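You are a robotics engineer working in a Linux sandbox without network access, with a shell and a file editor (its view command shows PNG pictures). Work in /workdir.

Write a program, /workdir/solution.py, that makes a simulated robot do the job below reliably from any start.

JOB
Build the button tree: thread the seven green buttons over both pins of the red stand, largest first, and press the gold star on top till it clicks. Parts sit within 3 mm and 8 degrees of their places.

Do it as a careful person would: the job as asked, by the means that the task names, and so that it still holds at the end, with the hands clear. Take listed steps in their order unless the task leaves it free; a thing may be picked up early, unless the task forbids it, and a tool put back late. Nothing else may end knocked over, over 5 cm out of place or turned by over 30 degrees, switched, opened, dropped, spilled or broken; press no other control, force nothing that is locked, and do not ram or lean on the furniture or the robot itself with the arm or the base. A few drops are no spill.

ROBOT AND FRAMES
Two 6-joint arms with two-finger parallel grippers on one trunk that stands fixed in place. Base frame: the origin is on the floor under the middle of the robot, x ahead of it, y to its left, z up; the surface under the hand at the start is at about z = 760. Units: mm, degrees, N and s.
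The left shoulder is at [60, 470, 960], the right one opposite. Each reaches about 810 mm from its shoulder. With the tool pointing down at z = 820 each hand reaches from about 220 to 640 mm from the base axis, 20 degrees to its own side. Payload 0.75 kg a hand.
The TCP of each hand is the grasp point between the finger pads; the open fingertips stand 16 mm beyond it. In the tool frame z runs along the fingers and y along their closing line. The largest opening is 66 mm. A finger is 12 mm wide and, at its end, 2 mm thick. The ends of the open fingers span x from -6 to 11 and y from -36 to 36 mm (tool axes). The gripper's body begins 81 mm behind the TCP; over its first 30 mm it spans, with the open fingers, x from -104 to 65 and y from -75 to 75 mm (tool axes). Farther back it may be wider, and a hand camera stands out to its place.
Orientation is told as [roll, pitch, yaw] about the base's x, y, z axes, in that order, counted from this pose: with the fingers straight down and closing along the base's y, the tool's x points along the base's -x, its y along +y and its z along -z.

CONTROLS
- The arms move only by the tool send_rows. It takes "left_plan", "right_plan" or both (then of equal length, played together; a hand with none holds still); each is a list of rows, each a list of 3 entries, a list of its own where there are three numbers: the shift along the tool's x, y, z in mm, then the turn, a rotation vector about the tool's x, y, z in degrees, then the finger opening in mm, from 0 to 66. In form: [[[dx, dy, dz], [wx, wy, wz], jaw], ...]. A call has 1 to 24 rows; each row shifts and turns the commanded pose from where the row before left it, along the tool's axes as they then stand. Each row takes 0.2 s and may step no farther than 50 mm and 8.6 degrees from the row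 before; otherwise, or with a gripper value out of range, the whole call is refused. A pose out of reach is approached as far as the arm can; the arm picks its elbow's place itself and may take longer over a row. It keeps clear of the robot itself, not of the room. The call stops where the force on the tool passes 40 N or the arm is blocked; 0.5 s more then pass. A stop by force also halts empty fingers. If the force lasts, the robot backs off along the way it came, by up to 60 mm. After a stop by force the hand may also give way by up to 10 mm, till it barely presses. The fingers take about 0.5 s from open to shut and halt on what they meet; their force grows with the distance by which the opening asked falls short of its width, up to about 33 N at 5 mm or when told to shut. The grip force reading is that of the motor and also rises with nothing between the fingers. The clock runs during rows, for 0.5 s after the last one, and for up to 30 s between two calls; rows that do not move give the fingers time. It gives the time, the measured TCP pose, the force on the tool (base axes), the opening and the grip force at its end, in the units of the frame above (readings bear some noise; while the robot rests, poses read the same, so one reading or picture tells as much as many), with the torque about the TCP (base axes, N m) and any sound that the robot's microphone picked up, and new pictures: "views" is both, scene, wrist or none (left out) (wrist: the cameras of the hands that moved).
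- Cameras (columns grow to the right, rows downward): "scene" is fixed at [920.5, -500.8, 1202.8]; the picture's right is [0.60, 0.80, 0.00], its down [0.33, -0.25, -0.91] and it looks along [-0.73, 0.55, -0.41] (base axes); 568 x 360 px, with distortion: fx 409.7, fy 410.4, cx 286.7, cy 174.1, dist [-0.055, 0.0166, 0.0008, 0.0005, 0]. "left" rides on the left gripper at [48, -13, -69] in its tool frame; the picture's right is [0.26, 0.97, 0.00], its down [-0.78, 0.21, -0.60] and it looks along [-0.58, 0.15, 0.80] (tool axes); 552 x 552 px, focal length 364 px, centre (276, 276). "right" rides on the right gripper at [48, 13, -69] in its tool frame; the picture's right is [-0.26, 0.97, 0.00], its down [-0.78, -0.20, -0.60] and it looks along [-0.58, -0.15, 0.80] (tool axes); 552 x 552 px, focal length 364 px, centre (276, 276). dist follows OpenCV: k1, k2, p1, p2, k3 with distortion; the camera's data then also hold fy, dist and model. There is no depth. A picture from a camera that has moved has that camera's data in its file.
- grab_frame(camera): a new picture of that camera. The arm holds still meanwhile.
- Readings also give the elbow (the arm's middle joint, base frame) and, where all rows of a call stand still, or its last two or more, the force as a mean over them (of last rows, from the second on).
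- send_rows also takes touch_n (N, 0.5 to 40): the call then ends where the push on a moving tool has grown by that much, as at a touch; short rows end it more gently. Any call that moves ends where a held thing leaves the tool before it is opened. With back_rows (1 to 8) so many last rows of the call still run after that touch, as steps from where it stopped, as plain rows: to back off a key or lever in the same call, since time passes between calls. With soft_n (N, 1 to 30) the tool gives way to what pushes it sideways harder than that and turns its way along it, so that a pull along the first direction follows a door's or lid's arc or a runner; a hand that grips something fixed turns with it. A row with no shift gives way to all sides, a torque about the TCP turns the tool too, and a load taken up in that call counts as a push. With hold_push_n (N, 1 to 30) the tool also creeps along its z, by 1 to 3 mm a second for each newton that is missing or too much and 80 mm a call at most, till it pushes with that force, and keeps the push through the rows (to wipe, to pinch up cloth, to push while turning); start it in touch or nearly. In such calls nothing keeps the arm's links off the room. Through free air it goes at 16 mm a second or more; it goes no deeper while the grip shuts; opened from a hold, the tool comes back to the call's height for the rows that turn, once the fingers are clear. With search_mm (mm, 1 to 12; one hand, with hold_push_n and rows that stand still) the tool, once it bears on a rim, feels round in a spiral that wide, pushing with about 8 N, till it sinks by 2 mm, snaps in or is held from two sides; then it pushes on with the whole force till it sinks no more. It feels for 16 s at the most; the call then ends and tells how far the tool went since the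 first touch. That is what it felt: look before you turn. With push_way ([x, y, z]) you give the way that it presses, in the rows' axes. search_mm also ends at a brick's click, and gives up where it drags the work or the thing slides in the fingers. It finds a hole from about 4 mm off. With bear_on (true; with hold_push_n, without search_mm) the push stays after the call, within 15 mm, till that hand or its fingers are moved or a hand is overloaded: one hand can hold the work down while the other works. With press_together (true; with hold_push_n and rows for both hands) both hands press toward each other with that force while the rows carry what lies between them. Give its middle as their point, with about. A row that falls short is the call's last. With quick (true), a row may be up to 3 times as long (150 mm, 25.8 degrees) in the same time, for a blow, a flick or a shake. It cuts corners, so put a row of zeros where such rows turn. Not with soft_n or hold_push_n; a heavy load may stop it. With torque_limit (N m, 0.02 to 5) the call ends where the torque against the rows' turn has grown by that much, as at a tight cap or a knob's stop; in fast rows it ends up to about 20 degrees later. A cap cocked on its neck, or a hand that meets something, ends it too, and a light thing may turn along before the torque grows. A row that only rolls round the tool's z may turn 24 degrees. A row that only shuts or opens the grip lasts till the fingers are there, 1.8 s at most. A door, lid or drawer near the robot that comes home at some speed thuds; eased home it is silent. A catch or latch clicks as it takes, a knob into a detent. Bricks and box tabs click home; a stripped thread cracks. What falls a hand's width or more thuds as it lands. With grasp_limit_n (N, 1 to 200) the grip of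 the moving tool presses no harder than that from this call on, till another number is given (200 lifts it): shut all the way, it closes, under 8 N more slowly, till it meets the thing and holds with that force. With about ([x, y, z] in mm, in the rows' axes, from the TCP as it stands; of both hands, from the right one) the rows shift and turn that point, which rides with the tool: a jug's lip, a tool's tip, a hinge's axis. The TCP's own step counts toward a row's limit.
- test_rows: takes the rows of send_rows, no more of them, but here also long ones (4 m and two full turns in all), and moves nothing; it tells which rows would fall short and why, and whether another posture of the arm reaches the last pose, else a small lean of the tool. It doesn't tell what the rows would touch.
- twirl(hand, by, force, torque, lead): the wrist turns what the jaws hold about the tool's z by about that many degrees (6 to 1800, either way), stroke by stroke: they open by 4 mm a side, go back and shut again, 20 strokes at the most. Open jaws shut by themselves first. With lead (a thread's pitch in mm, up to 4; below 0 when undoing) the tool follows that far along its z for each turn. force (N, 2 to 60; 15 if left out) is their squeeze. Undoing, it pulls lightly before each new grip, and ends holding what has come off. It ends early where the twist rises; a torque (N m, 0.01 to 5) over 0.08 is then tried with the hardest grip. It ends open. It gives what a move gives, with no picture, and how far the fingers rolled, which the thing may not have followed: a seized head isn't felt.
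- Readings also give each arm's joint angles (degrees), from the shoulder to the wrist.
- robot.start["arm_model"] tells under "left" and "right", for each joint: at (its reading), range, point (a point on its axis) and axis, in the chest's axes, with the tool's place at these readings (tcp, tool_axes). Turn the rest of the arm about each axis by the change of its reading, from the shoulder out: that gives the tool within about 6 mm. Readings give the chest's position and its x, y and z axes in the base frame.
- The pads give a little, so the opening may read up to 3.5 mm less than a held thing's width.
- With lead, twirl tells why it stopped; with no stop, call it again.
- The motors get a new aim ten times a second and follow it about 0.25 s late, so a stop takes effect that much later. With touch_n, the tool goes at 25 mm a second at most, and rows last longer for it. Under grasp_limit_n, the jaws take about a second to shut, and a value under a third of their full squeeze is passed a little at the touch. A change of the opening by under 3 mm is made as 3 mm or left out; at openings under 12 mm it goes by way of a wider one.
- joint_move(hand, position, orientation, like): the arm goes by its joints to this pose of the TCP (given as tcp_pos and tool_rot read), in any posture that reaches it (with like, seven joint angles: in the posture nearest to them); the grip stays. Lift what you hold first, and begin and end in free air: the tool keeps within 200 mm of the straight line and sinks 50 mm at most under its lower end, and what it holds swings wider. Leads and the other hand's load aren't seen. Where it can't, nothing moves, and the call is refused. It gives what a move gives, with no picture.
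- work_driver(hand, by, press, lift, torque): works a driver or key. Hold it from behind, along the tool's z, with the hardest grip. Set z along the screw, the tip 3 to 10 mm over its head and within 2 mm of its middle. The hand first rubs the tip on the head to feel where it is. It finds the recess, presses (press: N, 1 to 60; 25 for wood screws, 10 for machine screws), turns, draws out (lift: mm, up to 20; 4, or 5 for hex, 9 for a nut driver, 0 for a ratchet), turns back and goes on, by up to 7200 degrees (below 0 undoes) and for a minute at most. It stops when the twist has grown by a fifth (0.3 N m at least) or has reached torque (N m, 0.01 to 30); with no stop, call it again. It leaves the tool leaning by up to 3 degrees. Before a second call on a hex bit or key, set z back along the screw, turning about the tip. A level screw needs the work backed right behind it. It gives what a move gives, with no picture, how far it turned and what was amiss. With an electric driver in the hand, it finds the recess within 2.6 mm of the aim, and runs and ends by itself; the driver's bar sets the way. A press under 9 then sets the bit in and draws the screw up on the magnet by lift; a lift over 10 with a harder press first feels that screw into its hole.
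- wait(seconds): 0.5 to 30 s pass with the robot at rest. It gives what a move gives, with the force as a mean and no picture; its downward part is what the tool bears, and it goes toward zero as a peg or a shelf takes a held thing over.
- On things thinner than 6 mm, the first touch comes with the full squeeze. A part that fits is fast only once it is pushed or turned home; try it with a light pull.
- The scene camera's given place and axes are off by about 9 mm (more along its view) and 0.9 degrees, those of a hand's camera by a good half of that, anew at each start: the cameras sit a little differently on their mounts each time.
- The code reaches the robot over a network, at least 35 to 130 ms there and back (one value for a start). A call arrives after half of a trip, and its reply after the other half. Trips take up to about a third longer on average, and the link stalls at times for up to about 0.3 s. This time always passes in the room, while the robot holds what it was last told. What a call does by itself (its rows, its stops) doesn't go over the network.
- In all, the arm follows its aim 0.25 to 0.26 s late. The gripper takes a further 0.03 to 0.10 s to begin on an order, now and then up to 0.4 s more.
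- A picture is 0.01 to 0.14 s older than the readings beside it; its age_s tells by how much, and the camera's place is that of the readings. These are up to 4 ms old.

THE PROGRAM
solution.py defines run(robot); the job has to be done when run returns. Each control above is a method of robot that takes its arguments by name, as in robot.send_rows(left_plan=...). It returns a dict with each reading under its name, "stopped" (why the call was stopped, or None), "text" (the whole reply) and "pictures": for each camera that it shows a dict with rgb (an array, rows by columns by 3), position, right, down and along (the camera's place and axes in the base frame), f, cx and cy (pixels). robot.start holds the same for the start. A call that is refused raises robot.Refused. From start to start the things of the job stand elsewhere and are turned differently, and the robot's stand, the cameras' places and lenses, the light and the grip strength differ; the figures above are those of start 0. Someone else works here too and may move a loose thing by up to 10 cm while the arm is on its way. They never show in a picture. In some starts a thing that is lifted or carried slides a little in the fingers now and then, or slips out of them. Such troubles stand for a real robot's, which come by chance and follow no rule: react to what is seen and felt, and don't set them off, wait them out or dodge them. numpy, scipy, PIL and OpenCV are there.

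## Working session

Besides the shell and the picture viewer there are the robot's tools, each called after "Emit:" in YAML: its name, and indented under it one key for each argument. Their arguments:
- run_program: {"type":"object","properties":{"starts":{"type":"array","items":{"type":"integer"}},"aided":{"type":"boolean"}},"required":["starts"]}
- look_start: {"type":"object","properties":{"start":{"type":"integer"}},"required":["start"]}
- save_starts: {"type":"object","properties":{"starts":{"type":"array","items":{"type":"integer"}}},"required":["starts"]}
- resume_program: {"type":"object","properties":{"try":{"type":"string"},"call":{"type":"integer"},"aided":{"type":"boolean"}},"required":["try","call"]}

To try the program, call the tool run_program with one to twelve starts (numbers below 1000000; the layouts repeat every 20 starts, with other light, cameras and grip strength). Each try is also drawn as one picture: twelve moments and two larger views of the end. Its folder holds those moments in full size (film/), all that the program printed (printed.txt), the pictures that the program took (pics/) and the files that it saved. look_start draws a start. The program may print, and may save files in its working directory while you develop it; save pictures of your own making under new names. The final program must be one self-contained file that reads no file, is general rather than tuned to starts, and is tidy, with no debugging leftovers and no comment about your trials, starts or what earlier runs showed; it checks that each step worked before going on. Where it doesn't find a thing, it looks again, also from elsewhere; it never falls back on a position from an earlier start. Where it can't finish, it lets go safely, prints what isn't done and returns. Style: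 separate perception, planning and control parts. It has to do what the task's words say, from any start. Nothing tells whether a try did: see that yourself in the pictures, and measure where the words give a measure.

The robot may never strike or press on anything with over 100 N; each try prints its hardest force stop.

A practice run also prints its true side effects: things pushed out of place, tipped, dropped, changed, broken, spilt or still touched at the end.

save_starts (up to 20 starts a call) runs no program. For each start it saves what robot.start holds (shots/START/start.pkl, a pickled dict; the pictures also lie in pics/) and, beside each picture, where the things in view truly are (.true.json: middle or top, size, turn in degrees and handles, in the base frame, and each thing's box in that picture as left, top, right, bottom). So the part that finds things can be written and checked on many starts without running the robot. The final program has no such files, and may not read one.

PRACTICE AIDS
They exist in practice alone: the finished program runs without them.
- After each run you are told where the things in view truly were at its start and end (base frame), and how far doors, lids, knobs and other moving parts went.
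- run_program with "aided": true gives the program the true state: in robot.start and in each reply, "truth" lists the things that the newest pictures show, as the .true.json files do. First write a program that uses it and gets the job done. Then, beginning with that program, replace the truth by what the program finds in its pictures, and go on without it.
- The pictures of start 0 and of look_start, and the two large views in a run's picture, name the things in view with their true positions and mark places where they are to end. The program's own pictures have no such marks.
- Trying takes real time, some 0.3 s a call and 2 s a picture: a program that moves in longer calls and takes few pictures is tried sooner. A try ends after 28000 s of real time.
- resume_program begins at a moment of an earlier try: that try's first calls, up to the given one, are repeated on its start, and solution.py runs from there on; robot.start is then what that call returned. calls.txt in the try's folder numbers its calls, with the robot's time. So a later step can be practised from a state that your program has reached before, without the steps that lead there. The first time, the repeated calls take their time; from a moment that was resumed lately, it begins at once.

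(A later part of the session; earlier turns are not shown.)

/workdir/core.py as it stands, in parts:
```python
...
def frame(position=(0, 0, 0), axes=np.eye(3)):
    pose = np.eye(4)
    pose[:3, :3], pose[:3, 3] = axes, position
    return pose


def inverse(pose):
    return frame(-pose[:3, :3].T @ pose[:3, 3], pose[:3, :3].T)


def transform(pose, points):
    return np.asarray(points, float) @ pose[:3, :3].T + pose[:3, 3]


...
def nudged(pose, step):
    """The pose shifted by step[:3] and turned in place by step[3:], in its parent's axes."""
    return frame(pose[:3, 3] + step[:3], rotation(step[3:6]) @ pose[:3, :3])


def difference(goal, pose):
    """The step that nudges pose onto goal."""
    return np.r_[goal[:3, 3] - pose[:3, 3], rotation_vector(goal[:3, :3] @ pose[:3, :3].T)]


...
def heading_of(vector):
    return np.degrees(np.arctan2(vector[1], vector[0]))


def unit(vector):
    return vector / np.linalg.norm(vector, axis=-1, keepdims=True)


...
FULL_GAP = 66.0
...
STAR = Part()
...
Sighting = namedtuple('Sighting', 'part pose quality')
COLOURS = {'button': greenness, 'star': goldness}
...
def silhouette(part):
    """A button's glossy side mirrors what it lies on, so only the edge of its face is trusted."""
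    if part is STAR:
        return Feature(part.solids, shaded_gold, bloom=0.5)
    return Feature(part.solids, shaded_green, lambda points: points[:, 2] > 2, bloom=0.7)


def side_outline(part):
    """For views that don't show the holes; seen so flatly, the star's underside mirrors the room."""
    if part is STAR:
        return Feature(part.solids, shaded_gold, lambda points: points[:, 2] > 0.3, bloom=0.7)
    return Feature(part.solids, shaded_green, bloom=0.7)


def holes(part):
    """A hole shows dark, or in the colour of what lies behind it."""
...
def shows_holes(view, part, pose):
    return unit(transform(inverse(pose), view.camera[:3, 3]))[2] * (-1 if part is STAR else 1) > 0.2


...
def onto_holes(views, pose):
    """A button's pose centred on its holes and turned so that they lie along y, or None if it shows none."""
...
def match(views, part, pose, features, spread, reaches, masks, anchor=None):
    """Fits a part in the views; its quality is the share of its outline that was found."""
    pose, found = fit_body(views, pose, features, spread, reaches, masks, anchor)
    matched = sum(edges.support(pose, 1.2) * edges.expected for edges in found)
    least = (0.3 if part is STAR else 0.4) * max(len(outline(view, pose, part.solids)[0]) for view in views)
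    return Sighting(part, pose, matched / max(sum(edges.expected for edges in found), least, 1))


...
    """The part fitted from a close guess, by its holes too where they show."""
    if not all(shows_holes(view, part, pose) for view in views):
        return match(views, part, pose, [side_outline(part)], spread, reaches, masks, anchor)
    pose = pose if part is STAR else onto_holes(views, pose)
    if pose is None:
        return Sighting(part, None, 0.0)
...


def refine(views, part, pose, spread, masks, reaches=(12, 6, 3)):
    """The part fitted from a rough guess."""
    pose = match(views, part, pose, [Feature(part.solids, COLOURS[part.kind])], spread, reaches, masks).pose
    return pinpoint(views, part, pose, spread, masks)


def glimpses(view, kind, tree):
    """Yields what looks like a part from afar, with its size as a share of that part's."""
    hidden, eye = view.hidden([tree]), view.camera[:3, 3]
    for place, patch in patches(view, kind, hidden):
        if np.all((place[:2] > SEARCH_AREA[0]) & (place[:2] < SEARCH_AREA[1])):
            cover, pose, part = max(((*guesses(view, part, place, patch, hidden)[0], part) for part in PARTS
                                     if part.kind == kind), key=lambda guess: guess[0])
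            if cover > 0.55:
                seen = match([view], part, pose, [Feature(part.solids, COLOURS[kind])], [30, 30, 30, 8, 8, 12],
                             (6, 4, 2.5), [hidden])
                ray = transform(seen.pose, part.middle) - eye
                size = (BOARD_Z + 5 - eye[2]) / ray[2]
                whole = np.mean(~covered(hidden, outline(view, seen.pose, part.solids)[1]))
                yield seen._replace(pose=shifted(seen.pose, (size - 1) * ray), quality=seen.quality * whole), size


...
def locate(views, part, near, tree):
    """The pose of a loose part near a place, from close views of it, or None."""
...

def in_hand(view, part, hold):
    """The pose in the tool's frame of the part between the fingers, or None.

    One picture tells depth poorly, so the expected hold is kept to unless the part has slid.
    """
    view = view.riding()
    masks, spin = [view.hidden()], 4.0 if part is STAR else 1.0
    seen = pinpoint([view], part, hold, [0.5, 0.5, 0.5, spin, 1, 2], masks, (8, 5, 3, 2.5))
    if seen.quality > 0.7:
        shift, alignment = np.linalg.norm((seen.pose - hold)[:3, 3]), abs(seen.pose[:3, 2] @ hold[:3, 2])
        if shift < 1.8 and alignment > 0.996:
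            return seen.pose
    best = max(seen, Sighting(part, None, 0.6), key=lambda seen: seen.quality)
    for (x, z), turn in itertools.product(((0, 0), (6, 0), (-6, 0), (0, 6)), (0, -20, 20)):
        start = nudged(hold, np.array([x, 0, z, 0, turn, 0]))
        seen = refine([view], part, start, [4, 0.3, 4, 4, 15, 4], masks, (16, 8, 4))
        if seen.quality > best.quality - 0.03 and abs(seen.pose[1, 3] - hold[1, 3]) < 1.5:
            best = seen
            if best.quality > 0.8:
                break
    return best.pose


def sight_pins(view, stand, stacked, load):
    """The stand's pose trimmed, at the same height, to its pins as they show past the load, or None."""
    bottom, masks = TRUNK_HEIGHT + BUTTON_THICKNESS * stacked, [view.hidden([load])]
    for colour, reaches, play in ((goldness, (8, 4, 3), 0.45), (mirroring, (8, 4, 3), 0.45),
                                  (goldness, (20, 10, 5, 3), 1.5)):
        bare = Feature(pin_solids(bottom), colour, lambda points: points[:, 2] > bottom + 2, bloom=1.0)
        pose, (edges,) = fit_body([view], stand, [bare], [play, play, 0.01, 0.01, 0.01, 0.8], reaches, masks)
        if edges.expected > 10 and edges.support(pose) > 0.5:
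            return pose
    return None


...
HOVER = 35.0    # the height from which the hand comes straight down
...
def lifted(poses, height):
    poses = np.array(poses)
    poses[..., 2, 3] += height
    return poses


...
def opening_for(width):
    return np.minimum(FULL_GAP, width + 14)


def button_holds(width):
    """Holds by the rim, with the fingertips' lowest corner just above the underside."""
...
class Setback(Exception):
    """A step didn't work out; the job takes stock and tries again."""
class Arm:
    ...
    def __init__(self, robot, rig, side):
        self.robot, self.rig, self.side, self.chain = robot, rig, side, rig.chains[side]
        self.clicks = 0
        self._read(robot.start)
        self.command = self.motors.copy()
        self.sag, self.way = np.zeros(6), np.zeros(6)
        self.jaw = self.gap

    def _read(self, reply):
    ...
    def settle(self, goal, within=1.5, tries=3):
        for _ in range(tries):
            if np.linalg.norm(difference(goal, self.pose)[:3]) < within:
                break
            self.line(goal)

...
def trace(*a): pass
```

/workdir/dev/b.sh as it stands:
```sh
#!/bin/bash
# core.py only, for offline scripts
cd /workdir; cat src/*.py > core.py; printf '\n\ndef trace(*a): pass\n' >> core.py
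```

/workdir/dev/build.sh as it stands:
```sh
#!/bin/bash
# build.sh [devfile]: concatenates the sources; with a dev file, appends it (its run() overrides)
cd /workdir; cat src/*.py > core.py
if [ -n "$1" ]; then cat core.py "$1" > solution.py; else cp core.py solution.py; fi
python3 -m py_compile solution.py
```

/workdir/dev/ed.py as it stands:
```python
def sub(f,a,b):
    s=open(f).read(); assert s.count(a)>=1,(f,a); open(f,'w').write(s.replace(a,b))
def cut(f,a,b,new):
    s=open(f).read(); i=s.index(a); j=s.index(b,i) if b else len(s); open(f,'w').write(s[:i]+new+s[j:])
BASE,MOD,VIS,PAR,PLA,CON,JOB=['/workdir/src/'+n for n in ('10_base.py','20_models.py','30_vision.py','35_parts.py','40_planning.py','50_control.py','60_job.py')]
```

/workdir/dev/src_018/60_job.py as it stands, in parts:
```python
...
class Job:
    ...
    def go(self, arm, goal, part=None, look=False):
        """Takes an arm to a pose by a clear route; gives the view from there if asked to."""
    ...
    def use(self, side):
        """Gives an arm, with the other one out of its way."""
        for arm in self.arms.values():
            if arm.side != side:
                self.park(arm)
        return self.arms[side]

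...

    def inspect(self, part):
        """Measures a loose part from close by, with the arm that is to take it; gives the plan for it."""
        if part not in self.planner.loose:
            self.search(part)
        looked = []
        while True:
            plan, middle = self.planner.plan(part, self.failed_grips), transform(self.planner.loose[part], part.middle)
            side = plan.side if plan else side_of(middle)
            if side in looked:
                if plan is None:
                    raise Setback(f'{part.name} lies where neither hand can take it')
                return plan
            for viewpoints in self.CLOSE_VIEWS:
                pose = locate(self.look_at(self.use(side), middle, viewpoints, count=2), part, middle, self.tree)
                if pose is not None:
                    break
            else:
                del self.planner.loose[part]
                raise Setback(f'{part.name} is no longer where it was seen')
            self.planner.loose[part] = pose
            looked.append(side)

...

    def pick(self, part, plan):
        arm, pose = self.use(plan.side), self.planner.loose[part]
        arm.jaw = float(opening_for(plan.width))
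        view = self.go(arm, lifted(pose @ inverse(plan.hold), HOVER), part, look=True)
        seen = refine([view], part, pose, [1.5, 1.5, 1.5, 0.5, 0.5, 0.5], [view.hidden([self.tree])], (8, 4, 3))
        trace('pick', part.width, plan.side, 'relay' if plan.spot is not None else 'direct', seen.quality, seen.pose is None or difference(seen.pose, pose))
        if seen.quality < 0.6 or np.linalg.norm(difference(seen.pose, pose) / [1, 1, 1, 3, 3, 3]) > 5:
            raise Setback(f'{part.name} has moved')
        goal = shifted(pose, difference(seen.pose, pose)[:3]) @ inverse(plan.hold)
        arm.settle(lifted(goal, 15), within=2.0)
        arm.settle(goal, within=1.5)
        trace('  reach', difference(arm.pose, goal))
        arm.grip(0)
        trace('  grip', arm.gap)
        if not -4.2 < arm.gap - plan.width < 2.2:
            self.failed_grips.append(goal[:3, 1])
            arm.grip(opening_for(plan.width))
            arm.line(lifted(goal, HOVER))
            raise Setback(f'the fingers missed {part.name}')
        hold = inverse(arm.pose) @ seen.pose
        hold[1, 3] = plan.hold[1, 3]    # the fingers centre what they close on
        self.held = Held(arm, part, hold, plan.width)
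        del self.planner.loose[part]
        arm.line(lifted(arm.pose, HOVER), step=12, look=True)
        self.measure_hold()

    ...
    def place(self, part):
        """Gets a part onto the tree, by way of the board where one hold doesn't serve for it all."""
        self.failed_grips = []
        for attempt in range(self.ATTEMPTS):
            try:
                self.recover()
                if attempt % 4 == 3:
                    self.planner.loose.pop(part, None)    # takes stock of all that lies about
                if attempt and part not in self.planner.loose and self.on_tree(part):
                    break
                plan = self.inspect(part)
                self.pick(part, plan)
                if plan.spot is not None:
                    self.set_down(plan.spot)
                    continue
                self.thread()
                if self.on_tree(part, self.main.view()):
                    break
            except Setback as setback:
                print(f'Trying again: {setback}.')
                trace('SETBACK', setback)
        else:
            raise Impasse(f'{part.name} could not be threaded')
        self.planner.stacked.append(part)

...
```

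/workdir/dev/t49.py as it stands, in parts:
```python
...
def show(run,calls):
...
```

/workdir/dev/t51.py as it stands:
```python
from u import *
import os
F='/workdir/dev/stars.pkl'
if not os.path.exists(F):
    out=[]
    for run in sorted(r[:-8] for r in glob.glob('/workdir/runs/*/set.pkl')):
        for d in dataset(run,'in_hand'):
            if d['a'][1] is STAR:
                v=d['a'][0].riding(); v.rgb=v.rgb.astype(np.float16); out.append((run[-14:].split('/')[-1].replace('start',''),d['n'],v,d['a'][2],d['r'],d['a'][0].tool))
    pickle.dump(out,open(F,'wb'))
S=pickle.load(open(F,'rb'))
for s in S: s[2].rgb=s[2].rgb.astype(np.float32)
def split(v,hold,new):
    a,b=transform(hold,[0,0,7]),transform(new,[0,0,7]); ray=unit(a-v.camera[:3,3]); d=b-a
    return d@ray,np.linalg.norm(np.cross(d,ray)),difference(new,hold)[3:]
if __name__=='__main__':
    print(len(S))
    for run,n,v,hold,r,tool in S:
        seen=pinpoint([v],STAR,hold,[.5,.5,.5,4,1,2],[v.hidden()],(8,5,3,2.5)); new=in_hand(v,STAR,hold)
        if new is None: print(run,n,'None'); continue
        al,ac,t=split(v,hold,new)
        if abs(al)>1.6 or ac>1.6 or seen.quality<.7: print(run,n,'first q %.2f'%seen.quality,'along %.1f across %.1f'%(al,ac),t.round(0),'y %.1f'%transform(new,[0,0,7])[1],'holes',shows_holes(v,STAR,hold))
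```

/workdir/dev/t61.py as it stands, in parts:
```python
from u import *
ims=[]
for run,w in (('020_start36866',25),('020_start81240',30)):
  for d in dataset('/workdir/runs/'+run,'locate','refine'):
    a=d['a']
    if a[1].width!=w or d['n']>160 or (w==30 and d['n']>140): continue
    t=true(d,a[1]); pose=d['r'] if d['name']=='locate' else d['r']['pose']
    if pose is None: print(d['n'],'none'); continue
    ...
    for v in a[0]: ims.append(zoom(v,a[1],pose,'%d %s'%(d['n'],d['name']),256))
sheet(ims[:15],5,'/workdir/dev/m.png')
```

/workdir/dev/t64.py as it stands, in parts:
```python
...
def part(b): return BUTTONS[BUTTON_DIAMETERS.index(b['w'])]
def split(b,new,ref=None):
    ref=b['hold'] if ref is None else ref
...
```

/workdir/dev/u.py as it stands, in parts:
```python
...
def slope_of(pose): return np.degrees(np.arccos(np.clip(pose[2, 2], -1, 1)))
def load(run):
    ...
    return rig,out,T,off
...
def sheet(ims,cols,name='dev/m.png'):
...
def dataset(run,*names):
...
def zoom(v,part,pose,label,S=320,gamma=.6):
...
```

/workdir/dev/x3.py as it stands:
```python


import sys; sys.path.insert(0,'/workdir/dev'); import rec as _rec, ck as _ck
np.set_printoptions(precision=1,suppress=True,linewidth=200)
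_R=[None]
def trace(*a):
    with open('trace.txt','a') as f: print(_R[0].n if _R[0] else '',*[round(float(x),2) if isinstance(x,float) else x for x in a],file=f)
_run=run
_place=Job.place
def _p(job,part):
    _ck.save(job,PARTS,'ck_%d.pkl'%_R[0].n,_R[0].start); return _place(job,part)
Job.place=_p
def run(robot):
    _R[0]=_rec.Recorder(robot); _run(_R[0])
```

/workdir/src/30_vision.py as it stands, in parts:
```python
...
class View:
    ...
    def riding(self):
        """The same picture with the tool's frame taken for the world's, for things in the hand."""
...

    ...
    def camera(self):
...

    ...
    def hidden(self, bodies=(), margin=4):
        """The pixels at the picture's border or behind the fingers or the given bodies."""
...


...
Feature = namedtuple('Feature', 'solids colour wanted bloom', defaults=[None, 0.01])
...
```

```bash
cd /workdir/dev; python3 - <<'E'
from ed import *
sub(CON,"self.jaw = self.gap\n","self.jaw = min(self.gap, FULL_GAP)\n")
cut(PAR,'def pinpoint(','def glimpses(','''def pinpoint(views, part, pose, spread, masks, reaches=(5, 3, 2.5), anchor=None):
    """The part fitted from a close guess, by its holes too where they show."""
    facing = [view for view in views if shows_holes(view, part, pose)]
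    if len(facing) < len(views):
        seen = match(views, part, pose, [side_outline(part)], spread, reaches, masks, anchor)
        pose = onto_holes(facing, seen.pose) if facing and part is not STAR else None
        return seen if pose is None else seen._replace(pose=pose)
    pose = pose if part is STAR else onto_holes(views, pose)
    if pose is None:
        return Sighting(part, None, 0.0)
    return match(views, part, pose, [silhouette(part), *holes(part)], spread, reaches, masks, anchor)


def refine(views, part, pose, spread, masks, reaches=(12, 6, 3), anchor=None):
    """The part fitted from a rough guess."""
    pose = match(views, part, pose, [Feature(part.solids, COLOURS[part.kind])], spread, reaches, masks, anchor).pose
    return pinpoint(views, part, pose, spread, masks, anchor=anchor)


''')
cut(PAR,'def in_hand(','def sight_pins(','''def in_hand(view, part, hold):
    """The pose in the tool's frame of the part between the fingers, or None.

    One picture tells depth poorly, so the expected hold is kept to unless the part has slid,
    and even then a button stays midway between the fingers.
    """
    view = view.riding()
    masks, (spin, play) = [view.hidden()], (4.0, 0.3) if part is STAR else (1.0, 0.15)
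    seen = pinpoint([view], part, hold, [0.5, 0.5, 0.5, spin, 1, 2], masks, (8, 5, 3, 2.5))
    if seen.quality > 0.7:
        shift, alignment = np.linalg.norm((seen.pose - hold)[:3, 3]), abs(seen.pose[:3, 2] @ hold[:3, 2])
        if shift < 1.8 and alignment > 0.996:
            return seen.pose
    best = max(seen, Sighting(part, None, 0.6), key=lambda seen: seen.quality)
    anchor = hold[:3, 3] * ((1, 1, 1) if part is STAR else (1, 0, 1))
    for (x, z), turn in itertools.product(((0, 0), (6, 0), (-6, 0), (0, 6)), (0, -20, 20)):
        start = nudged(hold, np.array([x, 0, z, 0, turn, 0]))
        seen = refine([view], part, start, [4, play, 4, 4, 15, 4], masks, (16, 8, 4), anchor)
        if seen.quality > best.quality - 0.03 and abs(seen.pose[1, 3] - anchor[1]) < 0.5 + 3 * play:
            best = seen
            if best.quality > 0.85:
                break
    return best.pose


''')
sub(JOB,'''    def inspect(self, part):
        """Measures a loose part from close by, with the arm that is to take it; gives the plan for it."""
''','''    def inspect(self, part):
        """Measures a loose part from close by, with the arm that is to take it; gives the plan for it.

        After each failed grip it is looked at from other places.
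        """
''')
sub(JOB,'''            for viewpoints in self.CLOSE_VIEWS:
                pose =''','''            for viewpoints in self.CLOSE_VIEWS:
                viewpoints = np.roll(viewpoints, -len(self.failed_grips), axis=0)
                pose =''')
cut(JOB,'    def pick(self, part, plan):','        arm.settle(lifted(goal, 15), within=2.0)','''    def approach(self, part, plan):
        """Hovers over a part and measures it from there; gives the plan, made anew if the part is turned otherwise."""
        for _ in range(3):
            arm, pose = self.use(plan.side), self.planner.loose[part]
            arm.jaw = float(opening_for(plan.width))
            view = self.go(arm, lifted(pose @ inverse(plan.hold), HOVER), part, look=True)
            seen = refine([view], part, pose, [1.5, 1.5, 1.5, 0.5, 0.5, 0.5], [view.hidden([self.tree])], (8, 4, 3))
            trace('pick', part.width, plan.side, 'relay' if plan.spot is not None else 'direct', seen.quality, seen.pose is None or difference(seen.pose, pose))
            if seen.quality < 0.6 or np.linalg.norm(difference(seen.pose, pose)[:3]) > 5:
                break
            self.planner.loose[part] = seen.pose
            if np.linalg.norm(difference(seen.pose, pose)[3:]) < 10:
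                return plan._replace(hold=inverse(frame(seen.pose[:3, 3], pose[:3, :3]) @ inverse(plan.hold)) @ seen.pose)
            plan = self.planner.plan(part, self.failed_grips)
            if plan is None:
                break
        self.failed_grips.append(arm.pose[:3, 1])
        raise Setback(f'{part.name} does not lie as it was seen')

    def pick(self, part, plan):
        arm, pose = self.arms[plan.side], self.planner.loose[part]
        goal = pose @ inverse(plan.hold)
''')
sub(JOB,"hold = inverse(arm.pose) @ seen.pose\n","hold = inverse(arm.pose) @ pose\n")
sub(JOB,'''                plan = self.inspect(part)
''','''                plan = self.approach(part, self.inspect(part))
''')
# keep the hand's axes as planned, and let the hold take up the small turn
sub(JOB,'''                return plan._replace(hold=inverse(frame(seen.pose[:3, 3], pose[:3, :3]) @ inverse(plan.hold)) @ seen.pose)
''','''                return plan._replace(hold=plan.hold @ frame(axes=pose[:3, :3].T @ seen.pose[:3, :3]))
''')
E
./b.sh; grep -n -A32 'def pick' ../src/60_job.py | cut -c1-130
cat > t66.py <<'E'
from t64 import *
import t51
X=pickle.load(open('/workdir/dev/extra.pkl','rb')); k=int(sys.argv[1]); rng=np.random.default_rng(k)
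if k==0:
    for b in X: print(b['n'],in_hand(view(b),part(b),b['hold'])[:3,3],in_hand(view(b),part(b),frame([4.5,0,12],b['hold'][:3,:3]))[:3,3])
    R=[]
    for b in B:
        h=in_hand(view(b),part(b),b['hold'])
        if (h is None)!=(b['r'] is None): print(b['run'],b['n'],b['w'],'now',h is not None)
        elif h is not None and np.linalg.norm((h-b['r'])[:3,3])>1: print(b['run'],b['n'],b['w'],'vs old',np.array(split(b,h,b['r'])),'vs expected',np.array(split(b,h)),'y %.2f'%h[1,3])
else:
    R=[]
    for run,n,v,hold,r,tool in t51.S:
        h=in_hand(v,STAR,hold)
        if h is None or r is None: print(run,n,h is not None,r is not None); continue
        al,ac,t=t51.split(v,hold,h); al0,ac0,t0=t51.split(v,hold,r)
        if abs(al)>1.5 or ac>1.5 or abs(al0)>1.5: print(run,n,'new %.1f %.1f'%(al,ac),t.round(0),'old %.1f %.1f'%(al0,ac0),t0.round(0))
E
export OMP_NUM_THREADS=1; (timeout 570 python3 t66.py 1 > /tmp/o1 2>&1 &  timeout 570 python3 t66.py 0 > /tmp/o0 2>&1; wait); cut -c1-160 /tmp/o0 | head -40; cut -c1-160 /tmp/o1 | head -30; python3 t61.py >/dev/null; cat > t67.py <<'E'
from u import *
for d in dataset('/workdir/runs/020_start36866','locate'):
    if d['a'][1].width==25: p=locate(*d['a']); print(d['n'],p[:3,3],heading_of(p[:3,1]),slope_of(p))
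E
python3 t67.py
```

```text
206:    def pick(self, part, plan):
207-        arm, pose = self.arms[plan.side], self.planner.loose[part]
208-        goal = pose @ inverse(plan.hold)
209-        arm.settle(lifted(goal, 15), within=2.0)
210-        arm.settle(goal, within=1.5)
211-        trace('  reach', difference(arm.pose, goal))
212-        arm.grip(0)
213-        trace('  grip', arm.gap)
214-        if not -4.2 < arm.gap - plan.width < 2.2:
215-            self.failed_grips.append(goal[:3, 1])
216-            arm.grip(opening_for(plan.width))
217-            arm.line(lifted(goal, HOVER))
218-            raise Setback(f'the fingers missed {part.name}')
219-        hold = inverse(arm.pose) @ pose
220-        hold[1, 3] = plan.hold[1, 3]    # the fingers centre what they close on
221-        self.held = Held(arm, part, hold, plan.width)
222-        del self.planner.loose[part]
223-        arm.line(lifted(arm.pose, HOVER), step=12, look=True)
224-        self.measure_hold()
225-
226-    def measure_hold(self):
227-        """Measures the held part in the newest picture."""
228-        arm, part, hold, width = self.held
229-        if arm.gap < width - 6:
230-            raise Setback(f'{part.name} slipped out of the fingers')
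231-        hold = in_hand(arm.view(), part, hold)
232-        if hold is None:
233-            raise Setback(f'{part.name} sits askew in the fingers')
234-        trace('  hold', difference(hold, self.held.hold))
235-        self.held = self.held._replace(hold=hold)
236-
237-    def check_hold(self):
238-        """Gives the hold, measured anew if the newest picture shows that the part has slid."""
208 [ 5.36 -0.1  12.17] [ 5.   -0.12 12.65]
211 [ 6.5  -0.14 10.78] [ 5.78 -0.31 11.77]
215 [ 6.41 -0.13 10.9 ] [ 5.75 -0.29 11.83]
226 [ 6.16 -0.13 11.15] [ 5.62 -0.32 11.95]
012_0 141 30 now True
012_2 164 25 vs old [1.04 0.29] vs expected [0.66 0.63] y -0.05
012_2 179 25 vs old [-1.44  0.19] vs expected [0.13 0.26] y 0.22
012_3 134 30 vs old [-1.89  0.21] vs expected [-0.74  0.25] y 0.03
012_4 82 46 vs old [-2.99  0.87] vs expected [-0.31  1.06] y -0.02
012_6 155 25 vs old [-5.33  2.01] vs expected [-0.19  0.47] y 0.07
013_6 87 46 vs old [-0.39  1.44] vs expected [-0.37  0.47] y 0.26
013_6 106 40 vs old [1.08 0.07] vs expected [1.08 0.38] y 0.21
013_6 163 25 vs old [-1.22  0.08] vs expected [-1.59  0.89] y 0.10
013_7 117 35 vs old [1.23 0.06] vs expected [1.33 0.87] y -0.09
013_9 127 35 vs old [-1.42  0.12] vs expected [-1.19  1.72] y -0.27
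014_12 113 35 vs old [1.7  0.09] vs expected [1.56 0.76] y -0.02
014_12 150 25 vs old [2.52 0.19] vs expected [0.29 0.09] y -0.04
014_13 127 35 vs old [1.06 0.04] vs expected [1.2  0.96] y 0.12
014_15 66 46 vs old [1.07 0.04] vs expected [0.59 0.74] y 0.06
014_15 82 40 vs old [1.25 0.04] vs expected [1.35 0.78] y -0.08
014_17 65 52 vs old [1.23 0.18] vs expected [1.2  1.36] y -0.15
014_17 124 35 vs old [1.15 0.07] vs expected [0.94 0.46] y 0.09
014_17 183 25 vs old [1.11 0.15] vs expected [1.31 0.77] y -0.08
014_18 96 46 vs old [-0.67  0.86] vs expected [-0.43  0.92] y 0.23
016_56609 149 25 vs old [-1.4   0.12] vs expected [-0.04  0.97] y -0.12
017_9 210 35 vs old [-1.36  0.05] vs expected [-0.23  0.87] y -0.12
017_9 235 35 vs old [-1.45  0.06] vs expected [-1.52  1.1 ] y -0.12
020_27987 32 58 vs old [1.42 0.05] vs expected [0.95 1.52] y -0.16
020_36866 164 25 vs old [-2.36  0.18] vs expected [-2.98  2.13] y 0.00
020_81240 147 30 vs old [5.24 2.14] vs expected [4.57 0.4 ] y 0.18
012_0 197 new -1.2 0.5 [0. 0. 0.] old -2.4 0.2 [0. 2. 0.]
012_2 200 new -0.3 0.1 [3. 3. 1.] old 2.4 0.6 [4. 8. 2.]
012_2 202 new -0.0 0.0 [-2. -1. -1.] old -3.5 0.9 [-2. -7. -1.]
012_2 217 new 0.3 2.5 [-7.  0.  0.] old 0.1 2.5 [-7.  0.  1.]
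012_5 234 new -2.4 1.9 [-8.  0.  1.] old -2.4 1.9 [-8.  1.  1.]
012_6 173 new -1.2 1.7 [-5.  0. -1.] old -1.4 1.7 [-5.  1. -1.]
013_6 181 new -6.7 1.6 [-29.   5.  -5.] old -6.5 1.6 [-29.   5.  -5.]
014_17 205 new -2.0 1.5 [-24.  -1.  -2.] old 1.7 2.3 [-24.  -3.  -3.]
014_17 207 new -5.2 1.2 [-0.  5. -1.] old -5.7 1.1 [-0.  5. -1.]
016_30407 194 new -0.0 0.2 [-0.  1. -0.] old 3.6 0.9 [ 2. -1.  1.]
016_56609 184 new -0.9 0.5 [6. 0. 3.] old -2.6 1.0 [6. 1. 3.]
016_56609 204 new -1.0 0.1 [-2.  3. -1.] old 1.7 0.5 [-5. -1. -3.]
017_9 381 new -7.3 7.8 [-1. 24.  3.] old -7.6 7.8 [-1. 24.  3.]
018_12 227 new -0.1 0.6 [ 2. -1.  2.] old 3.9 1.9 [0. 0. 1.]
018_12 301 new 0.8 4.3 [-0.  1. -2.] old -3.8 5.5 [ 1.  0. -0.]
152 [533.84 192.22 773.49] 132.72401344968353 40.32135452590044
155 [534.2  192.56 773.17] 136.72404767689736 40.11530918446
158 [534.48 192.59 773.01] 134.89553039978304 40.14609623025446
```

```bash
cd /workdir/dev; cat > t68.py <<'E'
from t64 import *
ims=[]
for b in B:
    if (b['run'],b['n']) in (('020_81240',147),('020_36866',164)):
        v=view(b); h=in_hand(v,part(b),b['hold']); f=pinpoint([v],part(b),b['hold'],[.5,.5,.5,1,1,2],[v.hidden()],(8,5,3,2.5))
        print(b['run'],'first q %.2f'%f.quality,f.pose is None or difference(f.pose,b['hold']),b['t'])
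        for nm,p in (('expected',b['hold']),('old',b['r']),('new',h)):
            W=b['tool']@p; print('  ',nm,p[:3,3],W[:3,3],'%.0f'%slope_of(W),'%.2f'%unit(transform(inverse(p),v.camera[:3,3]))[2]); ims.append(zoom(v,part(b),p,nm,320))
sheet(ims,3,'/workdir/dev/m.png')
E
python3 t68.py | cut -c1-260; grep -A8 "^137 pick" ../runs/020_start81240/trace.txt | cut -c1-140;  grep -A12 "^159 pick" ../runs/020_start36866/trace.txt | cut -c1-140
```

```text
020_36866 first q 0.25 [  2.6   -0.5   -1.31 -36.32   0.29 -53.6 ] {'name': 'jumbo button', 'centre': [535.0, 192.0, 803.0], 'size': [25.0, 25.0, 10.0], 'yaw': -40.0, 'tilt': 37, 'foot_top_z': [788.0, 817.0]}
   expected [ 4.76  0.   13.  ] [534.83 193.94 800.7 ] 40 0.42
   old [ 3.15  0.26 11.26] [536.63 194.11 802.24] 36 0.45
   new [4.5  0.   9.34] [535.47 194.38 804.28] 37 0.44
020_81240 first q 0.67 [ 0.11  0.75  0.1   0.02 -0.54 -1.62] {'name': 'jumbo button', 'centre': [348.0, -17.0, 824.0], 'size': [30.0, 30.0, 10.0], 'yaw': 18.0, 'tilt': 13, 'foot_top_z': [815.0, 833.0]}
   expected [ 5.5   0.   16.81] [347.94 -15.59 822.81] 38 -0.22
   old [ 4.02  0.13 15.38] [347.86 -15.73 824.86] 13 0.20
   new [ 3.7   0.18 21.03] [345.65 -19.05 820.84] 40 -0.26
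137 pick 30 left relay 0.99 [-0.6  1.1  0.9 -3.  -0.4 -4.8]
143   reach [ 0.7  0.1 -0.4 -0.3  0.   0.2]
144   grip 28.8
145   hold [ 0.2  0.   2.   2.1 25.2 -1.1]
147   hold [ -1.5   0.1  -1.4  -1.8 -25.4   1.4]
155 pick 30 right direct 1.0 [ 0.1 -0.2  0.4  0.2 -0.  -0. ]
157   reach [-0.1  0.3  0.1  0.2 -0.1  0.4]
158   grip 28.8
159   hold [-0.2  0.   0.2 -0.4 -0.4 -0.3]
159 pick 25 left direct 0.96 [-0.3  0.4 -2.6 -7.5 -0.4 -9.7]
162   reach [-0.7  0.5 -0.2  0.2  0.1 -0.2]
163   grip 24.0
164   hold [-1.6  0.3 -1.7 -0.8 -3.2  1.1]
165   pins [ 0.2  0.4 -0.  -0.   0.   0.4]
168   trimmed [ 0.4  0.1 -0.5]
169   dip 0 [-0.2 -0.2 -9.7  0.7  1.   0.2] [-0.7  2.4  3.6]
171   down [ 1.1 -1.2  1.4] [ 0.3 -0.3  4.3]
173   seated 0.94 [ 0.6  0.4 -0.4] 0.84
176 pick 24 left direct 0.91 [ 0.3 -0.1 -0.1 -0.1 -0.6  0.1]
179   reach [ 0.9  0.3 -0.1  0.   0.1  0.1]
180   grip 25.2
181   hold [-1.1 -1.3 -0.7  4.6 -1.5 -4.9]
```

View /workdir/dev/m.png

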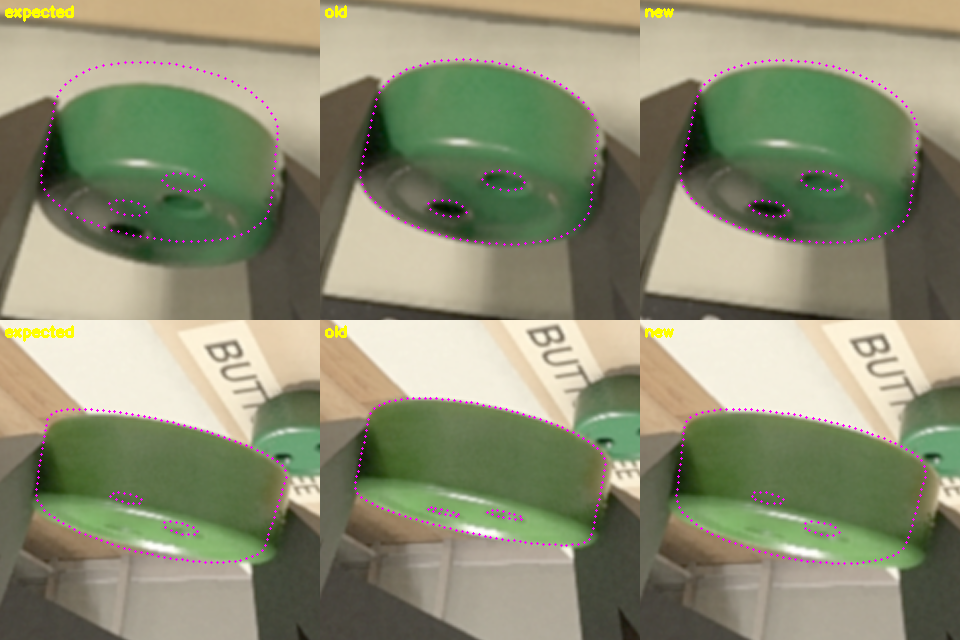

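```bash
cd /workdir/dev; python3 - <<'E'
from ed import *
sub(PAR,"else (1.0, 0.15)","else (1.0, 0.2)")
sub(PAR,'''    return unit(transform(inverse(pose), view.camera[:3, 3]))[2] * (-1 if part is STAR else 1) > 0.2
''','''    above = unit(transform(inverse(pose), view.camera[:3, 3]))[2]
    return above < -0.2 if part is STAR else above > 0.27
''')
E
./b.sh; python3 - <<'E'
from t64 import *
for b in B:
    if b['run']=='020_81240' and b['n'] in (145,147): h=in_hand(view(b),part(b),b['hold']); print(b['n'],difference(h,b['hold']))
h=button_holds(25); m=frame([48,13,-69])
f=np.array([unit(transform(inverse(p),m[:3,3]))[2] for p in h.poses[h.final]]); print(f.min(),f.max())
E
cd ..; dev/build.sh dev/x3.py; dev/b.sh
```

```text
145 [ 0.39 -0.1   1.57  1.3  25.01 -1.45]
147 [ -1.51   0.07  -1.38  -2.31 -25.53   1.23]
0.38251382304777304 0.975551565550053
```

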